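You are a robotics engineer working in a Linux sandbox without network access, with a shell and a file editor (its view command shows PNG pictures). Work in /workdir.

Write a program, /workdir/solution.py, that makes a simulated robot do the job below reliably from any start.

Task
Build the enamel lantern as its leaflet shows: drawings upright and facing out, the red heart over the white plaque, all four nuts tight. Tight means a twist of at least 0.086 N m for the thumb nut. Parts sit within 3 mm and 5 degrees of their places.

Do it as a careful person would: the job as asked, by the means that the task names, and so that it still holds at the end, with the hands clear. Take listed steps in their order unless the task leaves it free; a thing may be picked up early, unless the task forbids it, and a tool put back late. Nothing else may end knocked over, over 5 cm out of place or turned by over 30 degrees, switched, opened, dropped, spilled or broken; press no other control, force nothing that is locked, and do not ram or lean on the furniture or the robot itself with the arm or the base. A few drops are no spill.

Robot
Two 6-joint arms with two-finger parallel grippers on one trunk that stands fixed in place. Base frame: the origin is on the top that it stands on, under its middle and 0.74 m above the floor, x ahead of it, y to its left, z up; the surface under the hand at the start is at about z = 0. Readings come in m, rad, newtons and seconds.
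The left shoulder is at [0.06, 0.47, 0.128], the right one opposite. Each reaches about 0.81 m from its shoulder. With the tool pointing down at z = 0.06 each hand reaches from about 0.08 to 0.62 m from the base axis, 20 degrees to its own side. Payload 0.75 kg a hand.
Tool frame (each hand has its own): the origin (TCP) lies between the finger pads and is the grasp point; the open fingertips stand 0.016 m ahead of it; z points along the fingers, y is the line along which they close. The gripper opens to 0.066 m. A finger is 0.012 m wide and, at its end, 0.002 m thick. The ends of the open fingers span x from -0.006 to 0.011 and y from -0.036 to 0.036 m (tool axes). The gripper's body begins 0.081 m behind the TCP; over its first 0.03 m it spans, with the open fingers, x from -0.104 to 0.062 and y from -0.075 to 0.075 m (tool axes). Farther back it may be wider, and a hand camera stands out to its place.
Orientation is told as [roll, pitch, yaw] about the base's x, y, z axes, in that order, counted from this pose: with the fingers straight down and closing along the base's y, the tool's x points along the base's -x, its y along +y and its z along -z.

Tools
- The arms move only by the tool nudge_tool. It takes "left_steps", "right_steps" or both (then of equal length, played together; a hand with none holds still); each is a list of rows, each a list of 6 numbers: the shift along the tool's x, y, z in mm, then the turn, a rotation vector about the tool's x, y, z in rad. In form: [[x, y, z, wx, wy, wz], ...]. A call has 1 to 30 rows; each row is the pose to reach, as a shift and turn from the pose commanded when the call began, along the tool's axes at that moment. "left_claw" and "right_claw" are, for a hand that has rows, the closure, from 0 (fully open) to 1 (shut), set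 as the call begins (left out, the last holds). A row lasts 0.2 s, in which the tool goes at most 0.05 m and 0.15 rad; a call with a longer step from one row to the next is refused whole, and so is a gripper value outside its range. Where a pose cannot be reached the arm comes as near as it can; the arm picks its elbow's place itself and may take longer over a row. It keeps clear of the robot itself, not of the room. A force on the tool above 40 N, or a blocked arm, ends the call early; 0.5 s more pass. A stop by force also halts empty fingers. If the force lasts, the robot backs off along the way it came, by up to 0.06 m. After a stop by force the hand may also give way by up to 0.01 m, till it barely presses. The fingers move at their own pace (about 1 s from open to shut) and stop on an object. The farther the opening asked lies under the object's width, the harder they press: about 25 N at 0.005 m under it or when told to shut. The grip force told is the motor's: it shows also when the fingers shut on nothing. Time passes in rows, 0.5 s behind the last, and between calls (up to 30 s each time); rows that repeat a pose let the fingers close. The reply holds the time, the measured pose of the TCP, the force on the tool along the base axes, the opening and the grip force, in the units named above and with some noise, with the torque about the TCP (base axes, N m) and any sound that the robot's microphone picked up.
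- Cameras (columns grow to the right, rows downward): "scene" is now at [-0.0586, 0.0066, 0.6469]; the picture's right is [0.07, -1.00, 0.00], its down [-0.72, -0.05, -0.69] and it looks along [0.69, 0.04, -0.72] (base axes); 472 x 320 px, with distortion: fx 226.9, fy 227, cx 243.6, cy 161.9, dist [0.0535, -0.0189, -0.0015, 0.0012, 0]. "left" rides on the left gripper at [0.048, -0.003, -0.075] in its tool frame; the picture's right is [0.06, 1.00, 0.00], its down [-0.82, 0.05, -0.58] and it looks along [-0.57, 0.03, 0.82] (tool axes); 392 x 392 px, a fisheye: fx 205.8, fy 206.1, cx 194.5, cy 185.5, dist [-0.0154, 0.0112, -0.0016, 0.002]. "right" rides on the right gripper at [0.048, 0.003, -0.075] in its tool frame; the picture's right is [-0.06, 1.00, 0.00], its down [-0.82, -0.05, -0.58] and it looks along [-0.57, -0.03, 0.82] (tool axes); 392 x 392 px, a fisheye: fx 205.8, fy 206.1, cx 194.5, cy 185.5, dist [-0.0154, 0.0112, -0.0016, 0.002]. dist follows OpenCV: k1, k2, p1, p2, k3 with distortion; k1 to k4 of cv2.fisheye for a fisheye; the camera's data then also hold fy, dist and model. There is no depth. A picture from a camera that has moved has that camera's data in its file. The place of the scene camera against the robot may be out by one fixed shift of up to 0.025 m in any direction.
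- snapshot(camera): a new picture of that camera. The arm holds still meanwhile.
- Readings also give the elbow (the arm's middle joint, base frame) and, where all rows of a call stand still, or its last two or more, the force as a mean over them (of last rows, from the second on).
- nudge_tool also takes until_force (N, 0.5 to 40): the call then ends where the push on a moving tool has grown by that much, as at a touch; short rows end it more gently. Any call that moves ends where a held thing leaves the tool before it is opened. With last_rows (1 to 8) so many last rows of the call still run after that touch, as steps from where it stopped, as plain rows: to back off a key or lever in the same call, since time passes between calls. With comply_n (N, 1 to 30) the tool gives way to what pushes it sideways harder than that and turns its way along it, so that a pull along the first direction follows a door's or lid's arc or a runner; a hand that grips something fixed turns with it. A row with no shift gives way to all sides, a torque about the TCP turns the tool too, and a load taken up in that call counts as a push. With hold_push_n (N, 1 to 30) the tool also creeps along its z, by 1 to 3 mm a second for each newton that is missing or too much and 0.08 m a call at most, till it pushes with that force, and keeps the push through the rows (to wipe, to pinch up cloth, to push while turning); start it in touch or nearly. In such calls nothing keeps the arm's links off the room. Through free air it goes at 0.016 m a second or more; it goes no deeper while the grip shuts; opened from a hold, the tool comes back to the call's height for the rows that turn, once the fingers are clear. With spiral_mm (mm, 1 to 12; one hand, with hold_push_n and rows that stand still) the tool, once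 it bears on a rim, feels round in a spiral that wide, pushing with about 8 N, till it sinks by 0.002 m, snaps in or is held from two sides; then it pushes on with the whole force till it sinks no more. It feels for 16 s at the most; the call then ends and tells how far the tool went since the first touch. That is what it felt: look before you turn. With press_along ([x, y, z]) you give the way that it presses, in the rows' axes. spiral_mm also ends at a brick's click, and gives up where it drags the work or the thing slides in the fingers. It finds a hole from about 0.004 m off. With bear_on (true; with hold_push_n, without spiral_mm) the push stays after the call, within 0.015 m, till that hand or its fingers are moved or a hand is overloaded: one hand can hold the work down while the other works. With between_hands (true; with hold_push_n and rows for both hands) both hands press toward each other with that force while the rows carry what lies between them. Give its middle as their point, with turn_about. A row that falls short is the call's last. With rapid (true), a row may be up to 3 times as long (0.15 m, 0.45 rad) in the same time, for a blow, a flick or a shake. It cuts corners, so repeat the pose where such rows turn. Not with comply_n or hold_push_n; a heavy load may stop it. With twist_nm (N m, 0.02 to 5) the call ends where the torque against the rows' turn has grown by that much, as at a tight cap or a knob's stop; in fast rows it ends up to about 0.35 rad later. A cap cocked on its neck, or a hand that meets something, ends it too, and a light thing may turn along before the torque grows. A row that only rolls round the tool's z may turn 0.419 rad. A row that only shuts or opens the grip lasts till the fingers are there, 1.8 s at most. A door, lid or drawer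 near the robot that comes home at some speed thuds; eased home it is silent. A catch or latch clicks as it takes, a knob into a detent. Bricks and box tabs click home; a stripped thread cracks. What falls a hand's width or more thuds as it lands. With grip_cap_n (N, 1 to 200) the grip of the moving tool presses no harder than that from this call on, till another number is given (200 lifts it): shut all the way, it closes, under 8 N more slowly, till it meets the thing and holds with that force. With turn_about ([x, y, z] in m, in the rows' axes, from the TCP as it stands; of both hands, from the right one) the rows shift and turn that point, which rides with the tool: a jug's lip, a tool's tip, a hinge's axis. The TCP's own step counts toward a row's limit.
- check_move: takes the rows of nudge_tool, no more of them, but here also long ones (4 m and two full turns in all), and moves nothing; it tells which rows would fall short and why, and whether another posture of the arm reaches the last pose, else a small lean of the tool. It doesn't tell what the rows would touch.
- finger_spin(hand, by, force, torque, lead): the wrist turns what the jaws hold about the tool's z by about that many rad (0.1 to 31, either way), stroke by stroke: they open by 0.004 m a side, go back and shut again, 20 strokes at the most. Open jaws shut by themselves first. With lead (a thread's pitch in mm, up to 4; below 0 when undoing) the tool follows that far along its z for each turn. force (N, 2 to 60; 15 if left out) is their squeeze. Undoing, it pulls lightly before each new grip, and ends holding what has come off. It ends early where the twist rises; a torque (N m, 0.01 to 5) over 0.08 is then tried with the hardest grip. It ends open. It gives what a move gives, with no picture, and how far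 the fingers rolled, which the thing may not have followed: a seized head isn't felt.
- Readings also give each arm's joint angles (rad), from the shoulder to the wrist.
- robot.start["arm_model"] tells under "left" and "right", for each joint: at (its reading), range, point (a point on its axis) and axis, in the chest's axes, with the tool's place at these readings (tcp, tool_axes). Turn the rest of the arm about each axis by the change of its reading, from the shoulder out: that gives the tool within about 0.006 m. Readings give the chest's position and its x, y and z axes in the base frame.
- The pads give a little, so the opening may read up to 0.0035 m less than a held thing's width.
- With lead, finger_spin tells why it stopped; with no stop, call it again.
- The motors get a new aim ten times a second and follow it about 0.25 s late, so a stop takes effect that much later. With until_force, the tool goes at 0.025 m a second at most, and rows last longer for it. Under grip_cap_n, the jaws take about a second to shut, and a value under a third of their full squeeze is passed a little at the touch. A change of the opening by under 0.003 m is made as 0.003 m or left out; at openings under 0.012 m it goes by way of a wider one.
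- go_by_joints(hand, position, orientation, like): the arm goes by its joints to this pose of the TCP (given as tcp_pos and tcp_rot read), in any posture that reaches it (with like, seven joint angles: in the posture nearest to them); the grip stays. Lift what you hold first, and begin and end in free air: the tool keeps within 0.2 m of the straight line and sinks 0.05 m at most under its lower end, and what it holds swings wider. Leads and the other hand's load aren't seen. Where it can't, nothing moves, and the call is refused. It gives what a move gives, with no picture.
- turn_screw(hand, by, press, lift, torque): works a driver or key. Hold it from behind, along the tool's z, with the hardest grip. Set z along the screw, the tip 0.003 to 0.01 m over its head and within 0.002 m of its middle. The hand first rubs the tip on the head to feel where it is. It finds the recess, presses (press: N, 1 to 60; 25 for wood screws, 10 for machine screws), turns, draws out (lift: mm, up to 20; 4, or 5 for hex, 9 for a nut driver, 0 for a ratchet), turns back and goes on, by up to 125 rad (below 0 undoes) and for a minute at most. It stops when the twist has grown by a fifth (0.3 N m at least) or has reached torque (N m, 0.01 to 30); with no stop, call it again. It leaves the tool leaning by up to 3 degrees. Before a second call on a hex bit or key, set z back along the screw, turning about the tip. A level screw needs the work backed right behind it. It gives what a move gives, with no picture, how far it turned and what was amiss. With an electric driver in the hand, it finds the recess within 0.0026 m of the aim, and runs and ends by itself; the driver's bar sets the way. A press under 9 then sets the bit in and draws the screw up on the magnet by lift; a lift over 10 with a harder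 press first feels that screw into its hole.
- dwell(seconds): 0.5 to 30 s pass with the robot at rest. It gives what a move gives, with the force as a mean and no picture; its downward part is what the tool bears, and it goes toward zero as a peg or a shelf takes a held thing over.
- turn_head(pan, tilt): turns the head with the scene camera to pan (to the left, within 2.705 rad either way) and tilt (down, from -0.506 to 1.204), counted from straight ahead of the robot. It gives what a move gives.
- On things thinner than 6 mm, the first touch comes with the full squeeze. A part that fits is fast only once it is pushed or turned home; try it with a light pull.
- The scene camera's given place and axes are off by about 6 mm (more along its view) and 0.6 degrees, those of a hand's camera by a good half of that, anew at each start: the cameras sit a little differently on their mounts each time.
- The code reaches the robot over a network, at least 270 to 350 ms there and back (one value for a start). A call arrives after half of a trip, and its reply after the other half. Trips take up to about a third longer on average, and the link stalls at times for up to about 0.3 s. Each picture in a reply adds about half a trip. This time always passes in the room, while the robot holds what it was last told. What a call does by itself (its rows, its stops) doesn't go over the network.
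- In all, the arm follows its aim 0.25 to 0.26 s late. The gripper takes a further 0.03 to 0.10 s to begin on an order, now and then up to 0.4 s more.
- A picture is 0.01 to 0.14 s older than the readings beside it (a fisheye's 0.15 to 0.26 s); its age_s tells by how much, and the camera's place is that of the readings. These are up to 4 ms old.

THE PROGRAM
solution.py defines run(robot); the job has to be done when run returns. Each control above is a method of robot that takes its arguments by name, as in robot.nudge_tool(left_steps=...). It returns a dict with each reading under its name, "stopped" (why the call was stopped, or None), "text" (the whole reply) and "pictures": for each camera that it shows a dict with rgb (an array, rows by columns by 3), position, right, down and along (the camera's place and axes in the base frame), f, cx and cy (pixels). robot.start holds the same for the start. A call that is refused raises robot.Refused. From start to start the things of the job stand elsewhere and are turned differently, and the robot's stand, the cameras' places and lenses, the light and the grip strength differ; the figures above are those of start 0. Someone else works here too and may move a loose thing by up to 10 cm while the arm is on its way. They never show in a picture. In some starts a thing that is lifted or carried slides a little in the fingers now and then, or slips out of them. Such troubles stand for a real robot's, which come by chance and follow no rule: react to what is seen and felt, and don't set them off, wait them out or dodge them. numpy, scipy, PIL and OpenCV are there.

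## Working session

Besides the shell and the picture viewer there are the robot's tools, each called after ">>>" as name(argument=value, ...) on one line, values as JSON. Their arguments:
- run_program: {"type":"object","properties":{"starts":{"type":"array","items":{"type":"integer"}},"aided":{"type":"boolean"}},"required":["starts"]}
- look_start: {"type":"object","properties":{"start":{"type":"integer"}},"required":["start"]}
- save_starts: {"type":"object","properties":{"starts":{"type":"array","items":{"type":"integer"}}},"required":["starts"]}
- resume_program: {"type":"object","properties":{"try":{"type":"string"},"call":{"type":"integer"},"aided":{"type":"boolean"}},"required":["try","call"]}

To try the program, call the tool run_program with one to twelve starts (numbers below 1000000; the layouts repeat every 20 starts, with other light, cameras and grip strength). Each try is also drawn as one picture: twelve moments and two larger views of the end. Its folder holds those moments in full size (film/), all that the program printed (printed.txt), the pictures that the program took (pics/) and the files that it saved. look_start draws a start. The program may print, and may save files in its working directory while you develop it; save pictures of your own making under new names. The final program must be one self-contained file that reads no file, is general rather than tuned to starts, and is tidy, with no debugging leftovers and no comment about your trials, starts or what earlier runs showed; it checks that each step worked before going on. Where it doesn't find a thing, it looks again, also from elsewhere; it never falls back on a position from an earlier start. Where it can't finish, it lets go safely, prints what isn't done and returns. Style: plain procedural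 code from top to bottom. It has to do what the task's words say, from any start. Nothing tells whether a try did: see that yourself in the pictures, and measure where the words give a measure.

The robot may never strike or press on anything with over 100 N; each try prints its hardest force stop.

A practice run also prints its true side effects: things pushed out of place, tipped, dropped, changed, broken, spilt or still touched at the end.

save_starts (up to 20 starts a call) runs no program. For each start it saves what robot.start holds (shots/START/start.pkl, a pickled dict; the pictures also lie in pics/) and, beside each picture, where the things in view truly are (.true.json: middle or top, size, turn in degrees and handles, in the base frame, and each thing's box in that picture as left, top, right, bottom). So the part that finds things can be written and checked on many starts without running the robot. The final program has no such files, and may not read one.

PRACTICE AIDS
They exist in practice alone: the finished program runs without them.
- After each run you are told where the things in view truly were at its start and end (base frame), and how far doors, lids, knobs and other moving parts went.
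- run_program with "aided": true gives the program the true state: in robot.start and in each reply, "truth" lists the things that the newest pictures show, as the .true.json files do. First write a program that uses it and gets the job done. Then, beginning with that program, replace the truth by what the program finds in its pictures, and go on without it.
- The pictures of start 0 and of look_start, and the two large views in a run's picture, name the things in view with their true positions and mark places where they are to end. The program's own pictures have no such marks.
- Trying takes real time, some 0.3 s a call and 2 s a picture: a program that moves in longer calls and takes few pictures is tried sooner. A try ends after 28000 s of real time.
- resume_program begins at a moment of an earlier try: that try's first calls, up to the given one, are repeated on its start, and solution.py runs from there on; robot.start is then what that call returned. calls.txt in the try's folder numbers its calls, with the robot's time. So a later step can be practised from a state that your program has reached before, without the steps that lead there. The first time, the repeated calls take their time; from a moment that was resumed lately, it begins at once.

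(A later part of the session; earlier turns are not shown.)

```bash
cd /workdir; cat dev/src/d_seeing.py dev/src/f_survey.py
```

```text
# ---------------------------------------------------------------- seeing

def finger_points(hand, points, side):
    return (np.array(points) * MM + [0, ARMS[hand]["opening"] / 2, 0]) * [1, side, 1]


def blind_spots(pic, hand):
    """The pixels of a hand's picture that show fingers or lie outside the lens."""
    height, width = pic["rgb"].shape[:2]
    v, u = np.mgrid[:height, :width]
    mask = ((np.hypot(u - pic["cx"], v - pic["cy"]) > pic["f"]) | (v > 0.86 * height)).astype(np.uint8)
    for owner, side, piece in product(HANDS, (1, -1), FINGER_PIECES):
        P = carry(inverse(where(hand + " lens")) @ where(owner), finger_points(owner, piece, side))
        if owner == hand or P[:, 2].min() > 0:
            P = P + np.linspace(0, 0.5, 5)[:, None, None, None] * (P[:, None] - P)
            cv2.fillConvexPoly(mask, cv2.convexHull(project(pic, P.reshape(-1, 3)).round().astype(np.int32)), 1)
    return cv2.dilate(mask, np.ones((5, 5))) > 0


def prepare(camera, pic):
    """Readies a picture for measuring; its lens frame takes up the small errors that belong to it alone."""
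    if camera == "scene":
        attach("scene lens", "scene mount", from_axes(pic["position"], [pic["right"], pic["down"], pic["along"]]),
               [0.1] * 3 + [0.5] * 3)
        blind = np.zeros(pic["rgb"].shape[:2], bool)
    else:
        attach(camera + " lens", camera + " mount", np.eye(4), [0.05] * 3 + [0.6] * 3)
        blind = blind_spots(pic, camera)
    return dict(pic, lens=camera + " lens", blind=blind, image=cv2.GaussianBlur(pic["rgb"].astype(np.float32), (0, 0), 0.6))


def picture(camera):
    return prepare(camera, STATE["robot"].snapshot(camera=camera)["pictures"][camera])


def in_picture(pic, M, edges):
    """Edge points of a frame at pose M: their pixels, their normals there and how they move with the frame."""
    lens = where(pic["lens"])
    R, P = lens[:3, :3], carry(M, edges[:, :3])
    local = carry(inverse(lens), P)
    uv = project(pic, local)
    slope = np.stack([(project(pic, local + 1e-6 * R[k]) - uv) / 1e-6 for k in range(3)], 2)
    tangent = np.einsum("nij,nj->ni", slope, edges[:, 3:] @ M[:3, :3].T)
    normal = unit(tangent)[:, ::-1] * [-1, 1]
    slope = np.einsum("ni,nij->nj", normal, slope)
    return dict(uv=uv, normal=normal, slope=np.c_[slope, np.cross(P - M[:3, 3], slope)], depth=norm(local),
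                weight=np.minimum(1.5 * norm(tangent) * norm(local) / pic["f"], 1) * (local[:, 2] > 0))


def only(edges, keep):
    return {key: value[keep] for key, value in edges.items()}


def finger_edges(pic, hand):
    lines = [line(*finger_points(hand, ends, side)[::side], 2 * MM) for side in (1, -1) for ends in FINGER_EDGES]
    edges = in_picture(pic, where(hand), np.vstack(lines))
    return dict(edges, step=np.full((len(edges["uv"]), 3), -0.577))


def part_edges(pic, name):
    """The visible edge points of a part, with the step in colour that each should show."""
    poses, lens = all_poses(), where(pic["lens"])
    eye = lens[:3, 3]
    edges = outline(FRAMES[name]["solids"], carry(inverse(poses[name]), eye))
    edges = in_picture(pic, poses[name], edges)
    size = np.array(pic["blind"].shape[::-1])
    u, v = np.clip(edges["uv"].round(), 0, size - 1).astype(int).T
    edges = only(edges, (edges["uv"] > 4).all(1) & (edges["uv"] < size - 5).all(1) & (edges["weight"] > 0.2) & ~pic["blind"][v, u])
    if not len(edges["uv"]):
        return edges
    across = np.vstack([edges["uv"] + k * edges["normal"] for k in (-1.1, -0.1, 0.1, 1.1)])
    depth, owner, colour = cast(poses, eye, rays(pic, across) @ lens[:3, :3].T)
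    tones = np.log(colour + 20).reshape(4, -1, 3)
    step, blurred = tones[2] - tones[1], tones[3] - tones[0]
    in_sight = (depth.reshape(4, -1)[1:3].max(0) > 0.995 * edges["depth"]) & (owner.reshape(4, -1)[1:3] == name).any(0)
    return only(dict(edges, step=unit(blurred)), in_sight & (norm(blurred) > 0.3) & (norm(blurred - step) < 0.7 * norm(blurred)))


def edge_peaks(image, edges, reach):
    """For each expected edge point the best steps across it: offsets in pixels and strengths up to 1."""
    s = np.arange(-reach - 1, reach + 1.01, 0.5)
    normal = edges["normal"]
    grid = edges["uv"][:, None] + s[:, None] * normal[:, None]
    profile = 0
    for k in (-1, 0, 1):
        q = (grid + k * normal[:, None, ::-1] * [1, -1]).astype(np.float32)
        profile = profile + cv2.remap(image, q[..., 0], q[..., 1], cv2.INTER_CUBIC, borderMode=cv2.BORDER_REPLICATE) / 3
    shade = edges["step"].mean(1, keepdims=True)
    hue = edges["step"] - shade
    rise = profile[:, 2:] - profile[:, :-2]
    tint = norm(np.cross(profile[:, 2:], profile[:, :-2])) / (cv2.blur(norm(profile), (13, 1))[:, 1:-1] + 1)
    size = np.hypot(norm(rise), tint * (1 + 6 * norm(hue)[:, None]))
    a, b, c = size[:, :-2], size[:, 1:-1], size[:, 2:]
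    offset = s[2:-2] + 0.25 * (a - c) / np.minimum(a - 2 * b + c, -1e-6)
    change = rise[:, 1:-1] / (profile[:, 2:-2] + 25)
    strength = np.hypot(1.7 * np.maximum(change.mean(2) * np.sign(shade), 0),
                        2.5 * np.maximum(np.einsum("nkc,nc->nk", change, hue / (norm(hue)[:, None] + 0.03)), 0))
    strength = np.where((b >= a) & (b > c), strength, 0)
    best = np.argsort(-strength, 1)[:, :2 + reach // 8]
    offset, strength = np.take_along_axis(offset, best, 1), np.take_along_axis(strength, best, 1)
    return np.where(strength > 0, offset, 99), strength ** 2 / (strength ** 2 + 0.06 ** 2) * edges["weight"][:, None]


def best_match(J, offset, strength, start, tries):
    """The unknowns (standard normal beforehand) that lay most edge points on a step; also weights and fits."""
    count, size = J.shape
    X = np.vstack([start, RANDOM.normal(size=(tries, size)) * RANDOM.uniform(0.3, 1.6, (tries, 1))])
    wide = ((3, 40), (2.5, 30), (2, 20), (1.5, 15), (1.1, 10), (0.8, 8)) if tries else ()
    rows = np.arange(count)
    offset, strength = offset.astype(np.float32), strength.astype(np.float32)
    for width, keep in wide + ((0.8, 5), (0.6, 3), (0.5, 1), (0.5, 1), (0.5, 1)):
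        fits = strength / (1 + ((offset - (X @ J.T).astype(np.float32)[..., None]) / width) ** 2)
        top = fits.max(2)
        i = np.argsort(0.5 * (X * X).sum(1) - top.sum(1))[:keep]
        pick = fits[i].argmax(2)
        weight = top[i] ** 2 / np.maximum(strength[rows, pick], 1e-6) / width ** 2 / 4
        X = np.linalg.solve((J.T * weight[:, None]) @ J + np.eye(size), ((weight * offset[rows, pick]) @ J)[..., None])[..., 0]
    return X[0], weight[0], top[i[0]]


def measure(pic, name, least=0.45):
    """Lays a part (or a hand's fingers) on the picture. Returns the share of its edges that fit, and learns from it if that is enough."""
    H = relative(name, pic["lens"])
    shared = STATE["cov"] @ H.T
    size = max([solid["half"].max() for solid in FRAMES[name]["solids"]], default=np.inf)
    depth = difference(where(name), where(pic["lens"])) * [1, 1, 1, 0, 0, 0] * 0.2 * MM / size
    root = np.linalg.cholesky(H @ shared + np.outer(depth, depth) + np.diag((np.array([0.08] * 3 + [0.7] * 3) * MM) ** 2))
    gain = np.linalg.solve(root, shared.T).T
    before, x, score = STATE["mean"].copy(), np.zeros(6), 0.0
    for most, tries in ((36, 500), (5, 30), (2, 0)):
        edges = finger_edges(pic, name) if name in ARMS else part_edges(pic, name)
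        if len(edges["uv"]) < 10:
            STATE["mean"] = before
            return 0.0
        J = edges["slope"] @ root
        reach = int(np.clip(3.5 * np.percentile(norm(J), 90) + 2, 2, most))
        offset, strength = edge_peaks(pic["image"], edges, reach)
        x, weight, top = best_match(J, offset + (J @ x)[:, None], strength, x, min(tries, 4 * reach * reach))
        STATE["mean"] = before + gain @ x
        score = top.sum() / edges["weight"].sum()
    if score < least:
        STATE["mean"] = before
    else:
        STATE["cov"] -= gain @ (np.eye(6) - np.linalg.inv(J.T * weight @ J + np.eye(6))) @ gain.T
    return score


def patches(pic, name):
    """Places where the picture, laid flat, shows a patch like the part's, the clearest first."""
    z, height, radius, contrast = LOOKS[kind(name)]
    x, y = np.mgrid[0.0:0.58:0.0025, -0.5:0.55:0.0025]
    points = np.dstack([x, y, (z + height) * MM + 0 * x])
    uv = project(pic, carry(inverse(where(pic["lens"])), points)).astype(np.float32)
    c = np.log(pic["image"] + 12)
    layers = np.dstack([c[..., 1], c[..., 0] - c[..., 1], c[..., 1] - c[..., 2], np.ones_like(c[..., 0])])
    flat = cv2.remap(layers * ~pic["blind"][..., None], uv[..., 0], uv[..., 1], cv2.INTER_LINEAR)
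    length = 22 * (name in ENAMELS)
    n = int((1.5 * radius + 6 + length) / 2.5)
    dx, dy = 2.5 * np.abs(np.mgrid[-n:n + 1, -n:n + 1])
    d = np.hypot(dx, np.maximum(dy - length, 0))
    inner, outer = [cv2.filter2D(flat, -1, zone / zone.sum()) for zone in (d < radius, (d > 1.15 * radius + 3) & (d <= 1.5 * radius + 6))]
    seen = (inner / (inner[..., 3:] + 1e-6) - outer / (outer[..., 3:] + 1e-6))[..., :3] / [0.1, 0.035, 0.04]
    wanted = np.array(contrast) / [0.1, 0.035, 0.04]
    amount = seen @ wanted / (wanted @ wanted)
    fit = np.minimum(amount, 0.8 + 0.2 * amount) - 0.8 * norm(seen - amount[..., None] * wanted) / norm(wanted)
    fit = np.where((inner[..., 3] > 0.7) & (outer[..., 3] > 0.5), fit, 0)
    peaks = (fit >= cv2.dilate(fit, np.ones((n, n)))) & (fit > 0.25)
    order = np.argsort(-fit[peaks])[:30]
    return points[peaks][order] - [0, 0, height * MM], fit[peaks][order]


def suppose(pic, name, M):
    """Sets a part down at about this pose, as seen from the picture's lens."""
    turn = [0, 0, 0] if kind(name) in ROUND else [0, 50 * (name in ENAMELS), 80]
    attach(name, None, M, [100, 100, 3 if kind(name) in ROUND else 0.5] + turn)
    FRAMES[name]["solids"] = RACKED.get(name, SHAPES[kind(name)])
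    observe(relative(name, pic["lens"])[:2], np.zeros(2), [4 + LOOKS[kind(name)][1] / 4] * 2)


def find(pic, name):
    """Seeks a part anywhere in the picture, apart from where other parts are known to be. Tells whether it was found."""
    FRAMES.get(name, {}).update(solids=[])
    others = {other: M for other, M in all_poses().items() if other in PARTS and FRAMES[other]["parent"] != name}
    eye = where(pic["lens"])[:3, 3]
    least = 0.5 if kind(name) == "nut" else 0.38
    best, most = None, 0.0
    for spot, clearness in zip(*patches(pic, name)):
        middle = spot + [0, 0, LOOKS[kind(name)][1] * MM]
        nearby = unit(middle + np.r_[np.zeros((1, 3)), 0.005 * np.eye(3)[:2], -0.005 * np.eye(3)[:2]] - eye)
        if (cast(others, eye, nearby)[1] != "table").sum() > 2 or clearness < most:
            continue
        suppose(pic, name, pose(spot))
        before = remember()
        score = measure(pic, name, 0)
        if score > least and score ** 2 * clearness > most and all(norm(M[:2, 3] - where(name)[:2, 3]) > 0.016 for M in others.values()):
            best, most = upright(*where(name)[:2, 3], spot[2], heading(where(name))), score ** 2 * clearness
        recall(before)
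        FRAMES[name]["solids"] = []
    if best is not None:
        suppose(pic, name, best)
        measure(pic, name, least)
    return best is not None


def follow_up(pic, name, loose, little, much):
    """Measures a part whose frame (loose) has shifted by a little since the last look, or perhaps by much or by more."""
    fade(loose, 1, little)
    before = remember()
    best, after = measure(pic, name), remember()
    for times in (1, 3):
        if times == 1 or best < 0.62:
            recall(before)
            fade(loose, 1, np.array(much) * times)
            score = measure(pic, name)
            if score > max(best + 0.04, 0.45):
                best, after = score, remember()
    recall(after)
    return best
# ---------------------------------------------------------------- finding the kit

def known(name):
    return bool(FRAMES.get(name, {}).get("solids"))


def loose_parts():
    return [name for name in PARTS[1:] if not FRAMES.get(name, {}).get("parent")]


def look_round(wanted):
    """Finds all loose parts anew from the head. What is wanted and not seen from there, the hands look for."""
    for hand in HANDS:
        park(hand)
    pic = picture("scene")
    for name in loose_parts():
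        FRAMES.get(name, {}).update(solids=[])
    if not known("base") or follow_up(pic, "base", "base", STILL, MOVED) < 0.45:
        find(pic, "base")
    for name in loose_parts():
        find(pic, name)
    for x, y in ((0.2, 0.12), (0.35, 0.15), (0.3, 0.33), (0.15, 0.25)):
        for hand in HANDS:
            if all(known(name) for name in wanted):
                return
            travel(hand, tool_pose(x, y * ARMS[hand]["side"], 0.2, -0.8 * ARMS[hand]["side"], -0.2))
            pic = picture(hand)
            for name in wanted:
                known(name) or find(pic, name)
            park(hand)


def survey():
    """Finds the parts, then takes the measure of both arms on the base and its neighbours."""
    for hand in HANDS:
        measure(prepare(hand, STATE["robot"].start["pictures"][hand]), hand)
    for hand in HANDS:
        park(hand)
        for opening in (0.02, OPEN):
            set_opening(hand, opening)
            measure(picture(hand), hand)
    look_round(["base", "frame", *ENAMELS, *POSTS])
    for hand in HANDS:
        x, y, _ = where("base")[:3, 3]
        side = ARMS[hand]["side"]
        for dx, dy, z, yaw, lean in ((0, 0.06, 0.2, -0.9, 0.2), (0.02, 0.14, 0.16, 0.0, 0.0), (0, 0.06, 0.15, -1.57, 0.4)):
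            travel(hand, tool_pose(x + dx, y + side * dy, z, side * yaw, lean))
            pic = picture(hand)
            for name in ("base", "frame", *POSTS):
                measure(pic, name, 0.55)
        park(hand)
    turn, STATE["board"] = heading(where("base")), where("base")
    for rack, parts in (("stand", POSTS), ("rack", ENAMELS), ("cradle", ["frame"])):
        attach(rack, None, upright(*np.mean([where(name)[:3, 3] for name in parts], 0), turn), np.zeros(6))
```

```bash
cd /workdir; cat dev/src/e_arms.py dev/src/z_run.py
```

```text
# ---------------------------------------------------------------- moving the arms

JOINTS = [0, 1, 3, 4, 5, 6]
SHOULDER = np.eye(6)[1]
DOWN = np.diag([-1.0, 1, -1])
OPEN = 0.066
FRICTION = np.array([5, 10, 5, 2, 1.5, 3]) * MM
BACK_OFF = np.array([12, -16, -16, -16, 20, 16]) * MM
SLACK = np.array([0.4] * 3 + [1.5] * 3)


def read_pose(reading, hand):
    return pose(reading[hand + "_tcp_pos"], Rotation.from_euler("xyz", reading[hand + "_tcp_rot"]).as_matrix() @ DOWN)


def take_reading(reading):
    STATE["reading"] = reading
    for hand, arm in ARMS.items():
        q = np.array(reading[hand + "_joint angles"])[JOINTS]
        exact = solve(forward, hand, read_pose(reading, hand), q)
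        q = q if exact is None or np.abs(exact - q).max() > 0.05 else exact
        kept = np.exp(-norm(q - arm.get("q", q)) / 0.8 - min(20 * norm(q - arm.get("q", q)), 0.2))
        fade(hand, kept, SLACK * np.sqrt(1 - kept ** 2))
        arm.update(q=q, opening=reading[hand + "_opening"])


def set_up(robot):
    start = robot.start
    FRAMES.clear()
    STATE.update(robot=robot, mean=np.zeros(0), cov=np.zeros((0, 0)))
    attach("trunk", None, np.eye(4), np.zeros(6))
    attach("scene mount", None, np.eye(4), [12, 12, 12, 8, 8, 8])
    chest = from_axes(start["chest position"], start["chest axes"])
    for hand, side in zip(HANDS, (1, -1)):
        model = start["arm_model"][hand]
        ARMS[hand] = dict(axes=unit(np.array(model["axis"])[JOINTS]) @ chest[:3, :3].T,
                          points=carry(chest, np.array(model["point"])[JOINTS]), at=np.array(model["at"])[JOINTS],
                          range=np.array(model["range"])[JOINTS], tool=chest @ from_axes(model["tcp"], model["tool_axes"]),
                          slot=reserve([15, 10, 10, 50, 40, 60, 15, 15, 5, 5, 4, 6, 6]), side=side, aim=read_pose(start, hand),
                          lag=np.c_[np.zeros(6), FRICTION], lag_cov=np.eye(2) * (FRICTION / 3)[:, None, None] ** 2, held=None)
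        attach(hand, None, np.eye(4), SLACK)
        axes = [(0.05996 * side, 0.9982, 0), (-0.8167, 0.04912 * side, -0.57494), (-0.57391, 0.03438 * side, 0.8182)]
        attach(hand + " mount", hand, from_axes((0.048, -0.00288 * side, -0.075), axes), [3.5, 3.5, 3.5, 5, 5, 5])
    take_reading(start)


def lose(hand):
    name, ARMS[hand]["held"] = ARMS[hand]["held"], None
    FRAMES[name].update(parent=None, solids=[])
    raise RuntimeError("the %s is no longer in the %s hand" % (kind(name), hand))


def play(hand, aims, **options):
    """Runs the tool through these aims, which are poses as the motors read them. Tells whether nothing stopped it."""
    arm = ARMS[hand]
    rows = [arm["aim"]]
    for M in aims:
        start, step = rows[-1], difference(M, rows[-1])
        n = int(max(norm(step[:3]) / 0.048, norm(step[3:]) / 0.13)) + 1
        rows += [shifted(start, step * k / n) for k in range(1, n + 1)]
    for i in range(1, len(rows), 20):
        steps = [(difference(inverse(arm["aim"]) @ M, np.eye(4)) * [1000, 1000, 1000, 1, 1, 1]).tolist() for M in rows[i:i + 20]]
        reading = STATE["robot"].nudge_tool(**{hand + "_steps": steps}, **options)
        take_reading(reading)
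        arm["aim"] = rows[i:i + 20][-1]
        if reading["stopped"] or any("out of reach" in key for key in reading):
            arm["aim"] = read_pose(reading, hand)
            if arm["held"] and "left the tool" in str(reading["stopped"]):
                lose(hand)
            return False
    return True


def follow(hand, path, learn=True, rest=True, **options):
    """Takes the joints along a path. Each is aimed past it by its sag and its friction, which are learnt in free air.

    With rest, the aim goes back to the middle of the friction band at the end, so that the joints do not creep on.
    """
    arm = ARMS[hand]
    start, path = arm["q"], np.array(path)
    ways = np.clip(np.diff(np.vstack([start, path]), axis=0) / 2e-4, -1, 1)
    aims = list(path + arm["lag"][:, 0] + arm["lag"][:, 1] * ways)
    aims += [aims[-1], aims[-1], path[-1] + arm["lag"][:, 0]] if rest else []
    done = play(hand, [forward(hand, q)[0] for q in aims], **options)
    moved = min(norm(path[-1] - start), 0.6) + 0.01
    arm["lag_cov"] += np.diag([0.015 ** 2, 0.001 ** 2]) * moved ** 1.5
    for j in np.flatnonzero(np.abs(ways[-1]) == 1) if done and learn and rest else ():
        shared = arm["lag_cov"][j] @ [1, ways[-1, j]]
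        gain = shared / (shared @ [1, ways[-1, j]] + 0.0025 ** 2)
        arm["lag"][j] += gain * np.clip(path[-1, j] - arm["q"][j], -0.025, 0.025)
        arm["lag_cov"][j] -= np.outer(gain, shared)
    return done


def joints_for(hand, goal, near=None):
    """Joint angles that truly bring the tool to the goal, or None where they would come too near their limits."""
    arm = ARMS[hand]
    if near is None:
        out = goal[:2, 3] - 0.2 * goal[:2, 2] - arm["points"][0, :2]
        bearing = np.arctan2(out[1], out[0])
        near = np.array([-arm["side"] * bearing, 0.3, 1.2, 0, 1.4, arm["side"] * wrapped(heading(goal @ pose(R=DOWN)) - bearing)])
    error = STATE["mean"][FRAMES[hand]["slot"]]
    q = solve(true_forward, hand, goal @ inverse(pose(error[:3], rot(error[3:]))), near)
    low, high = arm["range"].T + [[0.1, 0.1, 0.37, 0.1, 2.0, 0.08], [-0.08] * 6]
    return q if q is not None and (low < q).all() and (q < high).all() else None


def reach(hand, goal, near=None):
    q = joints_for(hand, goal, near)
    if q is None:
        raise RuntimeError("the %s hand cannot reach %s" % (hand, goal[:3, 3].round(3)))
    return q


def glide(hand, goal, pace=0.008, **options):
    """Moves the tool along a straight line, at most this far in a row and more slowly at both ends."""
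    start, path = where(hand), [ARMS[hand]["q"]]
    step = difference(goal, start)
    n = int(1.5 * max(norm(step[:3]) / pace, norm(step[3:]) / 0.1)) + 1
    for t in np.arange(1, n + 1) / n:
        path.append(reach(hand, shifted(start, step * t * t * (3 - 2 * t)), path[-1]))
    return follow(hand, path[1:], **options)


def settle(hand, goal):
    """Backs every joint off, which lifts the tool, and eases it in at the goal: joints that stick cannot make small steps."""
    q = reach(hand, goal, ARMS[hand]["q"])
    follow(hand, [q + BACK_OFF * share for share in (0.7, 1, 0.8, 0.6, 0.45, 0.3, 0.2, 0.12, 0.06, 0.02, 0)])


def dip_way(hand, name):
    """How a held part moves, for each metre down, and how far the shoulder turns for that."""
    way = at_point(forward(hand, ARMS[hand]["q"])[1], where(name)[:3, 3])[:, 1]
    return -way / way[2], -1 / way[2]


def dip(hand, name, depth):
    """Lowers a held part by the shoulder alone, so that the other joints stay stuck where they are."""
    turn = SHOULDER * dip_way(hand, name)[1] * depth
    follow(hand, [ARMS[hand]["q"] + turn * t for t in np.linspace(0, 1, int(abs(depth) / 0.002) + 2)[1:]], learn=False)


def roll(hand, angle, step=0.4, wait=0, **options):
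    """Turns the tool about its own axis, after some rows at rest for the fingers. Returns why it was stopped, if it was."""
    arm, n = ARMS[hand], int(abs(angle) / step) + 1
    rows = [[0, 0, 0, 0, 0, float(angle * max(k, 0) / n)] for k in range(1 - wait, n + 1)]
    reading = STATE["robot"].nudge_tool(**{hand + "_steps": rows}, **options)
    take_reading(reading)
    arm["aim"] = read_pose(reading, hand) if reading["stopped"] else arm["aim"] @ upright(0, 0, 0, angle)
    return reading["stopped"]


def roll_angle(hand, q):
    """The last joint's angle, counted in the sense that tightens a nut."""
    M, J = forward(hand, q)
    return q[5] * np.sign(J[3:, 5] @ M[:3, 2])


def set_opening(hand, opening, squeeze=200):
    closure = float(np.clip(1 - opening / OPEN, 0, 1))
    play(hand, [ARMS[hand]["aim"]] * 5, grip_cap_n=squeeze, **{hand + "_claw": closure})


def hand_points(opening):
    """Points on the hand's fingers, camera and body, in the tool's axes."""
    fingers = np.array([a + (b - a) * t for piece in np.array(FINGER_PIECES) for i, a in enumerate(piece) for b in piece[:i]
                        for t in np.linspace(0, 1, int(norm(b - a) / 8) + 2)]) + [0, opening / MM / 2, 0]
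    rail, back, camera = np.mgrid[-38:33:7, -75:76:7.5, -111:-80:30], np.mgrid[-104:-38:7, -28:29:7, -111:-85:25], np.mgrid[35:66:6, -18:19:6, -68:-67]
    return np.vstack([fingers, fingers * [1, -1, 1]] + [grid.reshape(3, -1).T for grid in (rail, back, camera)]) * MM


def arm_points(hand, q, opening):
    """Points on the hand, and on the middle line of the wrist and the forearm."""
    M, J = forward(hand, q)
    elbow, wrist = [np.linalg.lstsq(np.vstack([np.cross(np.eye(3), J[3:, j]).T for j in pair]), J[:3, pair].T.ravel(), rcond=None)[0]
                    for pair in ([2, 3], [4, 5])]
    return carry(M, hand_points(opening)), np.vstack([np.linspace(carry(M, (0, 0, -0.11)), wrist, 8), np.linspace(wrist, elbow, 16)])


def clearance(points, poses):
    """The least distance from these points to the table and to the parts at these poses."""
    least = points[:, 2].min()
    for name, M in poses.items():
        near = carry(inverse(M), points[norm(points[:, :2] - M[:2, 3]) < 0.13])
        least = min([least] + [distance(solid, near).min() for solid in FRAMES[name]["solids"] if len(near)])
    return least


def travel(hand, goal, **options):
    """Swings the arm to the goal, lifted by the shoulder where the hand or what it holds needs the room."""
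    arm = ARMS[hand]
    start, end, poses = arm["q"], reach(hand, goal), all_poses()
    points = hand_points(max(arm["opening"], 0.04))
    if arm["held"]:
        M = inverse(where(hand)) @ poses.pop(arm["held"])
        points = np.vstack([points] + [carry(M, solid["edges"][:, :3]) for solid in FRAMES[arm["held"]]["solids"]])
    n = int(1.5 * np.abs((end - start) * [0.5, 0.5, 0.4, 0.35, 0.35, 0.33]).max() / 0.045) + 2
    t = np.clip(np.arange(-12, n + 13) / n, 0, 1)[:, None]
    path = start + (end - start) * t * t * (3 - 2 * t)
    room = min([0.025] + [0.8 * clearance(carry(M, points), poses) for M in (where(hand), goal)])
    need = np.zeros(len(path))
    for i in range(13, n + 12):
        while need[i] < 0.55 and clearance(carry(true_forward(hand, path[i] - need[i] * SHOULDER)[0], points), poses) < room:
            need[i] += 0.02
    rows = np.arange(len(path))
    lift = (need - 0.05 * np.maximum(np.abs(rows - rows[:, None]) - 1, 0)).max(1)
    path = (path - lift[:, None] * SHOULDER)[np.r_[lift[:13] > 0, np.ones(n, bool), lift[n + 12:-1] > 0]]
    if not follow(hand, path, **options):
        raise RuntimeError("the %s arm was stopped on its way" % hand)


def tool_pose(x, y, z, yaw=0.0, lean=0.0):
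    """The tool pointing down and turned by yaw; with lean, its camera's side is the lower one."""
    return pose((x, y, z), rot((0, 0, yaw)) @ rot((0, -lean, 0)) @ DOWN)


def park(hand):
    x, y, _ = ARMS[hand]["points"][0]
    ARMS[hand]["watching"] = False
    if norm(where(hand)[:2, 3] - [x + 0.25, y]) > 0.03:
        travel(hand, tool_pose(x + 0.25, y, 0.26), rest=False)
# ---------------------------------------------------------------- the job

WIND = 2.7
RUNNING_TWIST, PROOF_TWIST = 0.06, 0.11
LEAST_TURNING = 30


def steps():
    """The leaflet's steps: which parts may serve, and their seat on the base."""
    return [(["cup"], pose((0, 0, RECESS_FLOOR * MM))), (["light"], pose((0, 0, (RECESS_FLOOR + 1) * MM))),
            *[(POSTS, pose((x * MM, y * MM, POCKET_FLOOR * MM))) for x, y in CORNERS],
            *[([name], upright(0, 0, (POST_TOP - 70) * MM, side * np.pi / 2) @ pose((-PITCH * MM, 0, 0)))
              for name, side in (("yellow", 1), ("red", 0), ("blue", -1), ("green", 2))],
            (["frame"], pose((0, 0, POST_TOP * MM))),
            *[(NUTS, pose((x * MM, y * MM, FRAME_TOP * MM))) for x, y in CORNERS],
            (["dome"], pose((0, 0, (FRAME_TOP - 6) * MM)))]


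def lift_clear(hand):
    glide(hand, raised(where(hand), np.clip(0.14 - where(hand)[2, 3], 0.015, 0.1)), pace=0.02, rest=False)


def draw_base_near():
    """Slides the base toward the robot if a rod is beyond both hands' reach. It is held between its edge and its recess."""
    rods = carry(where("base"), np.c_[CORNERS, np.zeros(4)] * MM)
    if np.min([norm(rods[:, :2] - arm["points"][0, :2]) for arm in ARMS.values()], 0).max() < 0.545:
        return
    grip = grip_on("base", np.pi / 2, 0)
    hand = min(HANDS, key=lambda hand: effort(hand, "base", where("base") @ grip, 0.11))
    come_down("base", hand, grip)
    close_on("base", hand, grip)
    before = where(hand)
    glide(hand, pose((-0.04, 0, 0)) @ before, pace=0.004, learn=False)
    follow(hand, [ARMS[hand]["q"]], learn=False)
    FRAMES["base"]["local"] = pose(difference(where(hand), before)[:3] * [1, 1, 0]) @ FRAMES["base"]["local"]
    fade("base", 1, MOVED)
    set_opening(hand, jaws_for("base"))
    glide(hand, raised(where(hand), 0.03), pace=0.006)
    look_at(hand, "base")
    lift_clear(hand)


def shared_spots(name):
    """Level places that both hands reach, the roomiest first. The board's edges are left out."""
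    poses, spots = {other: M for other, M in all_poses().items() if other != name}, []
    for x, y in product(np.arange(0.09, 0.35, 0.01), np.arange(-0.1, 0.11, 0.01)):
        along = carry(inverse(STATE["board"]), (x, y, 0))[0]
        stretch = max(norm(arm["points"][0, :2] - [x, y]) for arm in ARMS.values())
        if stretch < 0.565 and along < 0.12 and abs(along + 0.112) > 0.025:
            room = min(clearance(np.array([[x, y, 0.1]]), poses), 3 * clearance(np.array([[x, y, 0.03]]), poses) - 0.01)
            spots.append((room - 0.1 * stretch, pose((x, y, 0.006 if along > -0.112 else 0.001))))
    return [M for _, M in sorted(spots, key=lambda item: -item[0])]


def pass_over(name, seat):
    """Moves a part to where the hand that reaches its seat can take it."""
    for spot in shared_spots(name)[:40:4]:
        first = plan(name, where(name), spot, 0.04)
        if first and plan(name, spot, where("base") @ seat, approach_height(name, seat)):
            hand, grip, turn = first
            log("plan pass", name, hand, spot[:3, 3] * 1000)
            pick(name, hand, grip)
            set_down(hand, spot @ turn)
            look_at(hand, name)
            return lift_clear(hand)
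    raise RuntimeError("no hand can take the %s to its seat" % kind(name))


def clear_hands():
    """Puts back what a hand still holds, opens the fingers and lifts both hands out of the way."""
    for hand in sorted(HANDS, key=lambda hand: not ARMS[hand].get("watching")):
        arm = ARMS[hand]
        if arm["held"]:
            name = arm["held"]
            glide(hand, raised(where(hand), max(0.125 - where(name)[2, 3], 0.005)))
            set_down(hand, arm["taken"])
        set_opening(hand, min(arm["opening"] + 0.01, OPEN))
        if not arm.get("watching"):
            glide(hand, raised(where(hand), np.clip(0.16 - where(hand)[2, 3], 0.005, 0.04)), pace=0.015)
        park(hand)


def fit(names, seat):
    """Fits one of these parts to the seat, beginning anew where something goes wrong. Returns its name."""
    for attempt in range(5):
        try:
            free = [name for name in names if name in loose_parts()]
            if attempt or not any(map(known, free)):
                look_round(free[:1])
            if not any(map(known, free)):
                raise RuntimeError("the %s is nowhere to be seen" % kind(names[0]))
            name = max(filter(known, free), key=lambda name: where(name)[1, 3] * (-1 if name in NUTS else 1))
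            route = plan(name, where(name), where("base") @ seat, approach_height(name, seat))
            if not route:
                pass_over(name, seat)
                route = plan(name, where(name), where("base") @ seat, approach_height(name, seat))
            hand, grip, turn = route
            SEATS[name] = seat @ turn
            if name in NUTS:
                q = reach(hand, seat_of(name) @ grip)
                SEATS[name] = SEATS[name] @ upright(0, 0, 0, WIND + roll_angle(hand, q))
            log("plan", name, hand, difference(where(name) @ grip, pose(R=DOWN)) * 1000)
            pick(name, hand, grip)
            enter(hand)
            (screw_down if name in NUTS else lower)(hand)
            lift_clear(hand)
            return name
        except RuntimeError as trouble:
            print(trouble)
            log("FAIL", trouble)
            clear_hands()
    raise RuntimeError("could not fit the " + kind(names[0]))


def run(robot):
    set_up(robot)
    survey()
    draw_base_near()
    for names, seat in steps():
        fit(names, seat)
    clear_hands()
```

```bash
cd /workdir; cat dev/src/g_handling.py
```

```text
# ---------------------------------------------------------------- taking a part

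STILL = [0.05, 0.05, 0, 0, 0, 0.5]
MOVED = [4, 4, 0, 0, 0, 50]
TIPPED = [4, 4, 2, 70, 70, 0]
CREEP = [0.1, 0.02, 0.1, 0.7, 3, 0.7]
SLIP = [2, 0.05, 2, 2, 80, 2]
SLIDE = [2, 0.05, 2, 2, 10, 2]


def grip_on(name, turn, lean):
    """The tool's pose in the part's frame."""
    return upright(0, 0, 0, turn) @ tool_pose(*np.array(GRIPS[kind(name)]["at"]) * MM, 0, lean) @ pose(-PADS)


def jaws_for(name):
    return min((GRIPS[kind(name)]["width"] + 16) * MM, OPEN)


def effort(hand, name, tool, height):
    """What it costs to have the tool at this pose and to come down to it from that height: infinite if it cannot be."""
    top = joints_for(hand, raised(tool, height))
    if top is None or joints_for(hand, tool, top) is None:
        return np.inf
    poses = {other: M for other, M in all_poses().items() if other not in (name, "cradle")}
    room = min(clearance(carry(raised(tool, h), hand_points(jaws_for(name))), poses) for h in (0, 0.015, 0.03))
    stretch = norm(tool[:2, 3] - ARMS[hand]["points"][0, :2])
    strain = 0.15 * abs(top[5]) + 0.3 * abs(top[3]) + max(0.7 - top[2], 0) + 4 * max(stretch - 0.5, 0)
    return np.inf if room < 0.0015 else strain + 150 * max(0.008 - room, 0)


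def approach_height(name, seat):
    return max(GRIPS[kind(name)]["mouth"] + 20, ROD_TOP + 12 - seat[2, 3] / MM) * MM


def plan(name, start, goal, height):
    """The best hand and grip for taking a part from one pose to another, and by what angle to turn the second for them; or None."""
    rules, best, least = GRIPS[kind(name)], None, np.inf
    turns = np.array([-0.5, 0.5]) * np.pi if name in ENAMELS else np.arange(rules["turns"]) * 2 * np.pi / rules["turns"]
    for hand in HANDS:
        for rank, lean in enumerate(rules["leans"]):
            if least < 0.5 * rank:
                continue
            take = np.array([effort(hand, name, start @ grip_on(name, turn, lean), 0.045) for turn in turns])
            if np.isinf(take.min()):
                continue
            give = np.array([effort(hand, name, goal @ grip_on(name, turn, lean), height) for turn in turns])
            a, b = [(take + give).argmin()] * 2 if name in ENAMELS else (take.argmin(), give.argmin())
            if take[a] + give[b] + 0.5 * rank < least:
                least = take[a] + give[b] + 0.5 * rank
                best = hand, grip_on(name, turns[a], lean), upright(0, 0, 0, turns[b] - turns[a])
    return best


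def look_at(hand, name):
    if follow_up(picture(hand), name, name, STILL, TIPPED if name == "dome" else MOVED) < 0.45:
        raise RuntimeError("the %s is not where it was" % kind(name))


def come_down(name, hand, grip):
    """Brings the open hand over a part, looking at it on the way. A panel is looked at from the front, as it is all edge from above."""
    park(OTHER[hand])
    view = pose((-0.015, 0, 0)) @ grip_on(name, 0, 0.15) if name in ENAMELS else grip
    travel(hand, raised(where(name) @ view, 0.045), **{hand + "_claw": 0.0})
    look_at(hand, name)
    (travel if name in ENAMELS else glide)(hand, raised(where(name) @ grip, 0.022), **{hand + "_claw": 1 - jaws_for(name) / OPEN})
    if name not in ENAMELS:
        look_at(hand, name)


def close_on(name, hand, grip):
    rules = GRIPS[kind(name)]
    glide(hand, where(name) @ grip, pace=0.005)
    for _ in range(3):
        if norm(difference(where(name) @ grip, where(hand))[:3]) > 0.0016:
            settle(hand, where(name) @ grip)
    set_opening(hand, 0, rules["squeeze"])
    if abs(ARMS[hand]["opening"] / MM - rules["width"] + 1.5) > 3.5:
        raise RuntimeError("the grip on the %s is not right" % kind(name))


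def take(name, hand, grip):
    """Grips a part. The pads centre it and square it up; along them it stays as it was."""
    close_on(name, hand, grip)
    held = inverse(where(hand)) @ where(name)
    attach(hand + " grip", hand, pose(PADS), [0.7, 0.2, 0.7, 6, 15, 6])
    attach(name, hand + " grip", pose(-PADS) @ shifted(held, difference(inverse(grip), held) * [0, 1, 0, 1, 0, 1]), np.zeros(6))
    FRAMES[name]["solids"] = SHAPES[kind(name)]
    ARMS[hand]["held"] = name


def see_held(pic, hand):
    """Measures where a part now sits in the fingers. Returns how well it was seen."""
    name = ARMS[hand]["held"]
    if name in ENAMELS and pic["lens"] == hand + " lens":
        measure(pic, name)
        return 0.0
    in_recess = name == "cup" and where(name)[2, 3] < 0.055
    return follow_up(pic, name, hand + " grip", CREEP, np.array(SLIDE if name in NUTS else SLIP) * (0.1 if in_recess else 1))


def pick(name, hand, grip):
    come_down(name, hand, grip)
    take(name, hand, grip)
    ARMS[hand]["taken"] = where(name)
    glide(hand, raised(where(hand), 0.045), pace=0.006)
    if name not in ENAMELS:
        see_held(picture(hand), hand)


def bring(hand, goal):
    """The tool's pose that has the held part at the goal."""
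    return goal @ inverse(where(ARMS[hand]["held"])) @ where(hand)


def let_go(hand, parent, local, spread):
    """Opens the fingers on a part that now rests on its parent, and lifts the hand off it."""
    name = ARMS[hand]["held"]
    set_opening(hand, min(jaws_for(name), ARMS[hand]["opening"] + 0.012))
    attach(name, parent, local, spread)
    ARMS[hand]["held"] = None
    glide(hand, raised(where(hand), 0.025), pace=0.006)


def set_down(hand, spot):
    """Stands the held part on the board or the table."""
    travel(hand, bring(hand, raised(spot, 0.04)))
    see_held(picture(hand), hand)
    glide(hand, bring(hand, raised(spot, 0.012)))
    settle(hand, bring(hand, raised(spot, 0.012)))
    glide(hand, bring(hand, raised(spot, -0.002)), pace=0.003, learn=False)
    let_go(hand, None, where(ARMS[hand]["held"]), [1, 1, 1, 0, 0, 10])


# ---------------------------------------------------------------- fitting a part

def seat_of(name):
    """Where a part belongs. A panel's seat follows the two posts whose grooves take it, the dome's the frame."""
    M = where("base") @ SEATS[name]
    if name == "dome":
        M[:2, 3] = where("frame")[:2, 3]
    if name not in ENAMELS:
        return M
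    shifts = []
    for end in carry(M, [(0, -0.034, 0.07), (0, 0.034, 0.07)]):
        post = min(POSTS, key=lambda post: norm(where(post)[:2, 3] - end[:2]))
        shifts.append((carry(where(post) @ inverse(seat_of(post)), end) - end) @ M[:3, :3])
    return M @ upright(*np.mean(shifts, 0)[:2], 0, (shifts[0][0] - shifts[1][0]) / 0.068)


def off_seat(name):
    return difference(where(name), seat_of(name))


def viewpoints(hand):
    """Poses from which the other hand sees the held part from the side, clear of this hand; the best first."""
    name, other = ARMS[hand]["held"], OTHER[hand]
    mouth = raised(seat_of(name), GRIPS[kind(name)]["mouth"] * MM)
    ways = [ARMS[hand]["q"], reach(hand, bring(hand, raised(mouth, -0.012)), ARMS[hand]["q"])]
    body, bones = [cKDTree(np.vstack(points)) for points in zip(*[arm_points(hand, q, 0.03) for q in ways])]
    poses, found = all_poses(), []
    for yaw, lean, far in product(np.arange(-2.1, 0.1, 0.26) * ARMS[other]["side"], (0.75, 0.95), (0.16, 0.18, 0.2, 0.23, 0.26)):
        M = tool_pose(0, 0, 0, yaw, lean)
        M[:3, 3] = mouth[:3, 3] - carry(M @ FRAMES[other + " mount"]["local"], (0, -0.15 * far, far))
        q = joints_for(other, M)
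        if q is None:
            continue
        points, middle = arm_points(other, q, OPEN)
        gaps = [tree.query(P)[0].min() - girth for tree, P, girth in ((body, points, 0), (bones, points, 0.04), (body, middle, 0.04), (bones, middle, 0.08))]
        if min(gaps) > 0.035 and clearance(points, poses) > 0.02 and clearance(middle, poses) > 0.06:
            askew = np.arccos(abs(where(hand)[:2, 1] @ [np.cos(yaw), np.sin(yaw)])) * (name in ENAMELS)
            found.append((max(askew, 0.3) ** 2 + 8 * far + 0.2 * abs(q[3]), M))
    return [M for _, M in sorted(found, key=lambda item: item[0])]


def watch(hand):
    """Brings the other hand's camera to where it sees the held part from the side."""
    for view in viewpoints(hand)[:1]:
        ARMS[OTHER[hand]]["watching"] = True
        travel(OTHER[hand], view, **{OTHER[hand] + "_claw": 0.0})


def see_lantern(pic):
    follow_up(pic, "base", "base", STILL, MOVED)
    for name in ["frame"] if FRAMES["frame"]["parent"] == "base" else POSTS:
        if FRAMES[name]["parent"] == "base":
            measure(pic, name, 0.55)


def sight(hand):
    """Measures the lantern so far and the held part in new pictures. Tells whether the part was seen."""
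    best = 0.0
    for camera in [OTHER[hand]] * ARMS[OTHER[hand]].get("watching", False) + [hand]:
        pic = picture(camera)
        see_lantern(pic)
        best = max(best, see_held(pic, hand))
    return best > (0.3 if ARMS[hand]["held"] == "cup" else 0.45)


def line_up(hand, height):
    """Holds the part at this height, looking and correcting until a dip would take it into its seat. Tells whether it got so far."""
    name = ARMS[hand]["held"]
    rules = GRIPS[kind(name)]
    for tries in range(12):
        if not sight(hand):
            return False
        slant = dip_way(hand, name)[0] * [1, 1, 0, 0, 0, 0] * (height - rules["mouth"] * MM)
        goal = shifted(raised(seat_of(name), height), -slant)
        miss = difference(goal, where(name))
        log("line_up", name, miss * 1000, "sd", np.sqrt(np.diag(relative(name, "base") @ STATE["cov"] @ relative(name, "base").T)) * 1000)
        aside = norm(miss[:2]) + abs(miss[5]) * SHAPES[kind(name)][0]["half"][1] * (kind(name) not in ROUND)
        if aside < (0.6 + 0.12 * tries) * rules["play"] * MM and abs(miss[2]) < 0.0025 and norm(miss[3:5]) < 0.02:
            return True
        settle(hand, bring(hand, goal))
    return False


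def enter(hand):
    """Lines the held part up over its seat and dips it, again and again until it is seen to have gone in."""
    name = ARMS[hand]["held"]
    rules, high = GRIPS[kind(name)], approach_height(name, SEATS[name])
    mouth, sinks = rules["mouth"] * MM, rules["sinks"] * MM
    travel(hand, bring(hand, raised(seat_of(name), high)))
    if name in ENAMELS or name in NUTS:
        watch(hand)
    for _ in range(5):
        if sight(hand):
            glide(hand, bring(hand, raised(seat_of(name), mouth + 0.014)), pace=0.015)
            if line_up(hand, mouth + 0.0035):
                dip(hand, name, off_seat(name)[2] - mouth + sinks + 0.0035)
                log("dipped", (off_seat(name)[2] - mouth) * 1000)
                if sight(hand) and off_seat(name)[2] < mouth - sinks:
                    log("seen", (off_seat(name)[2] - mouth) * 1000, off_seat(name) * 1000)
                    return park(OTHER[hand])
                log("seen NOT IN", (off_seat(name)[2] - mouth) * 1000, off_seat(name) * 1000)
        glide(hand, raised(where(hand), high - RANDOM.uniform(0, 0.006) - off_seat(name)[2]), pace=0.01)
    raise RuntimeError("the %s would not enter its seat" % kind(name))


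def seated(hand, name):
    """Looks at a part that was let go of. Tells whether it is down in its seat."""
    pic, spread = picture(hand), [0.5, 0.5, 0.1, 3, 3, 30 if name in POSTS else 5]
    attach(name, "base", SEATS[name], spread)
    follow_up(pic, "base", "base", STILL, MOVED)
    score = follow_up(pic, name, name, np.zeros(6), [1, 1, 3, 30, 30, 30])
    miss = off_seat(name)
    log("placed", miss * 1000, score)
    if score > 0.45 and (miss[2] > 0.003 or norm(miss[3:5]) > 0.08):
        return False
    attach(name, "base", SEATS[name], spread)
    measure(pic, name)
    return True


def lower(hand):
    """Takes a part that has entered its seat all the way down. If it hangs, it is rocked and tried again."""
    name = ARMS[hand]["held"]
    for tries in range(4):
        while off_seat(name)[2] > 0.011:
            aim = max(off_seat(name)[2] - 0.025, 0.008)
            glide(hand, bring(hand, raised(seat_of(name), aim)), pace=0.005)
            log("down", off_seat(name) * 1000)
            if off_seat(name)[2] > aim + 0.004:
                break
        height = max(off_seat(name)[2] - 0.013, -0.002)
        for turn in (0.08, -0.08, 0) if tries else (0,):
            glide(hand, bring(hand, raised(seat_of(name), height) @ upright(0, 0, 0, turn * (name in POSTS))), pace=0.002, learn=False)
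        log("home", off_seat(name) * 1000)
        if off_seat(name)[2] > 0.008:
            sight(hand)
            continue
        grip = inverse(where(name)) @ where(hand)
        let_go(hand, "base", SEATS[name], np.zeros(6))
        if seated(hand, name):
            return
        take(name, hand, grip)
    raise RuntimeError("the %s would not go down" % kind(name))


def centre_on(hand, name):
    """Sets the open hand upright on a nut's rod, with the fingertips just above the frame."""
    for _ in range(3):
        pic = picture(hand)
        see_lantern(pic)
        fade(name, 1, [0, 0, 0.8, 0, 0, 0])
        score = measure(pic, name)
        goal = tool_pose(*carry(seat_of(name), (0, 0, 0.0185)), heading(where(hand) @ pose(R=DOWN)))
        miss = difference(goal, where(hand))
        log("centre", miss * 1000, "nut", off_seat(name)[:3] * 1000, score)
        if norm(miss[:2]) < 0.0018 and abs(miss[2]) < 0.0013 and norm(miss[3:]) < 0.025:
            return
        settle(hand, goal)


def screw_down(hand):
    """Runs a nut down in strokes of nearly a turn until the twist rises, then proves it with a new grip and a slow turn."""
    arm = ARMS[hand]
    name, turned, home, tight = arm["held"], 0.0, False, False
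    for stroke in range(14):
        before = roll_angle(hand, arm["q"])
        if home:
            stopped = roll(hand, 0.3, step=0.025, twist_nm=PROOF_TWIST)
        else:
            stopped = roll(hand, WIND - before, twist_nm=RUNNING_TWIST)
        turned += roll_angle(hand, arm["q"]) - before
        rose = bool(stopped) and "left the tool" not in stopped
        log("stroke", stroke, turned, stopped, STATE["reading"][hand + "_ft_torque"])
        tight, home = home and rose and turned > LEAST_TURNING, rose
        follow(hand, [arm["q"]], learn=False)
        set_opening(hand, OPEN if stopped else jaws_for(name))
        if arm["held"]:
            attach(name, "base", SEATS[name] @ pose((0, 0, 0.004)), [0.2, 0.2, 1, 0, 0, 0])
            arm["held"] = None
        if tight:
            return
        if stopped:
            centre_on(hand, name)
        roll(hand, (0 if home else -WIND) - roll_angle(hand, arm["q"]))
        centre_on(hand, name)
        set_opening(hand, 0)
        if arm["opening"] < 0.015:
            raise RuntimeError("the nut is not on its rod")
    raise RuntimeError("the nut would not tighten")
```

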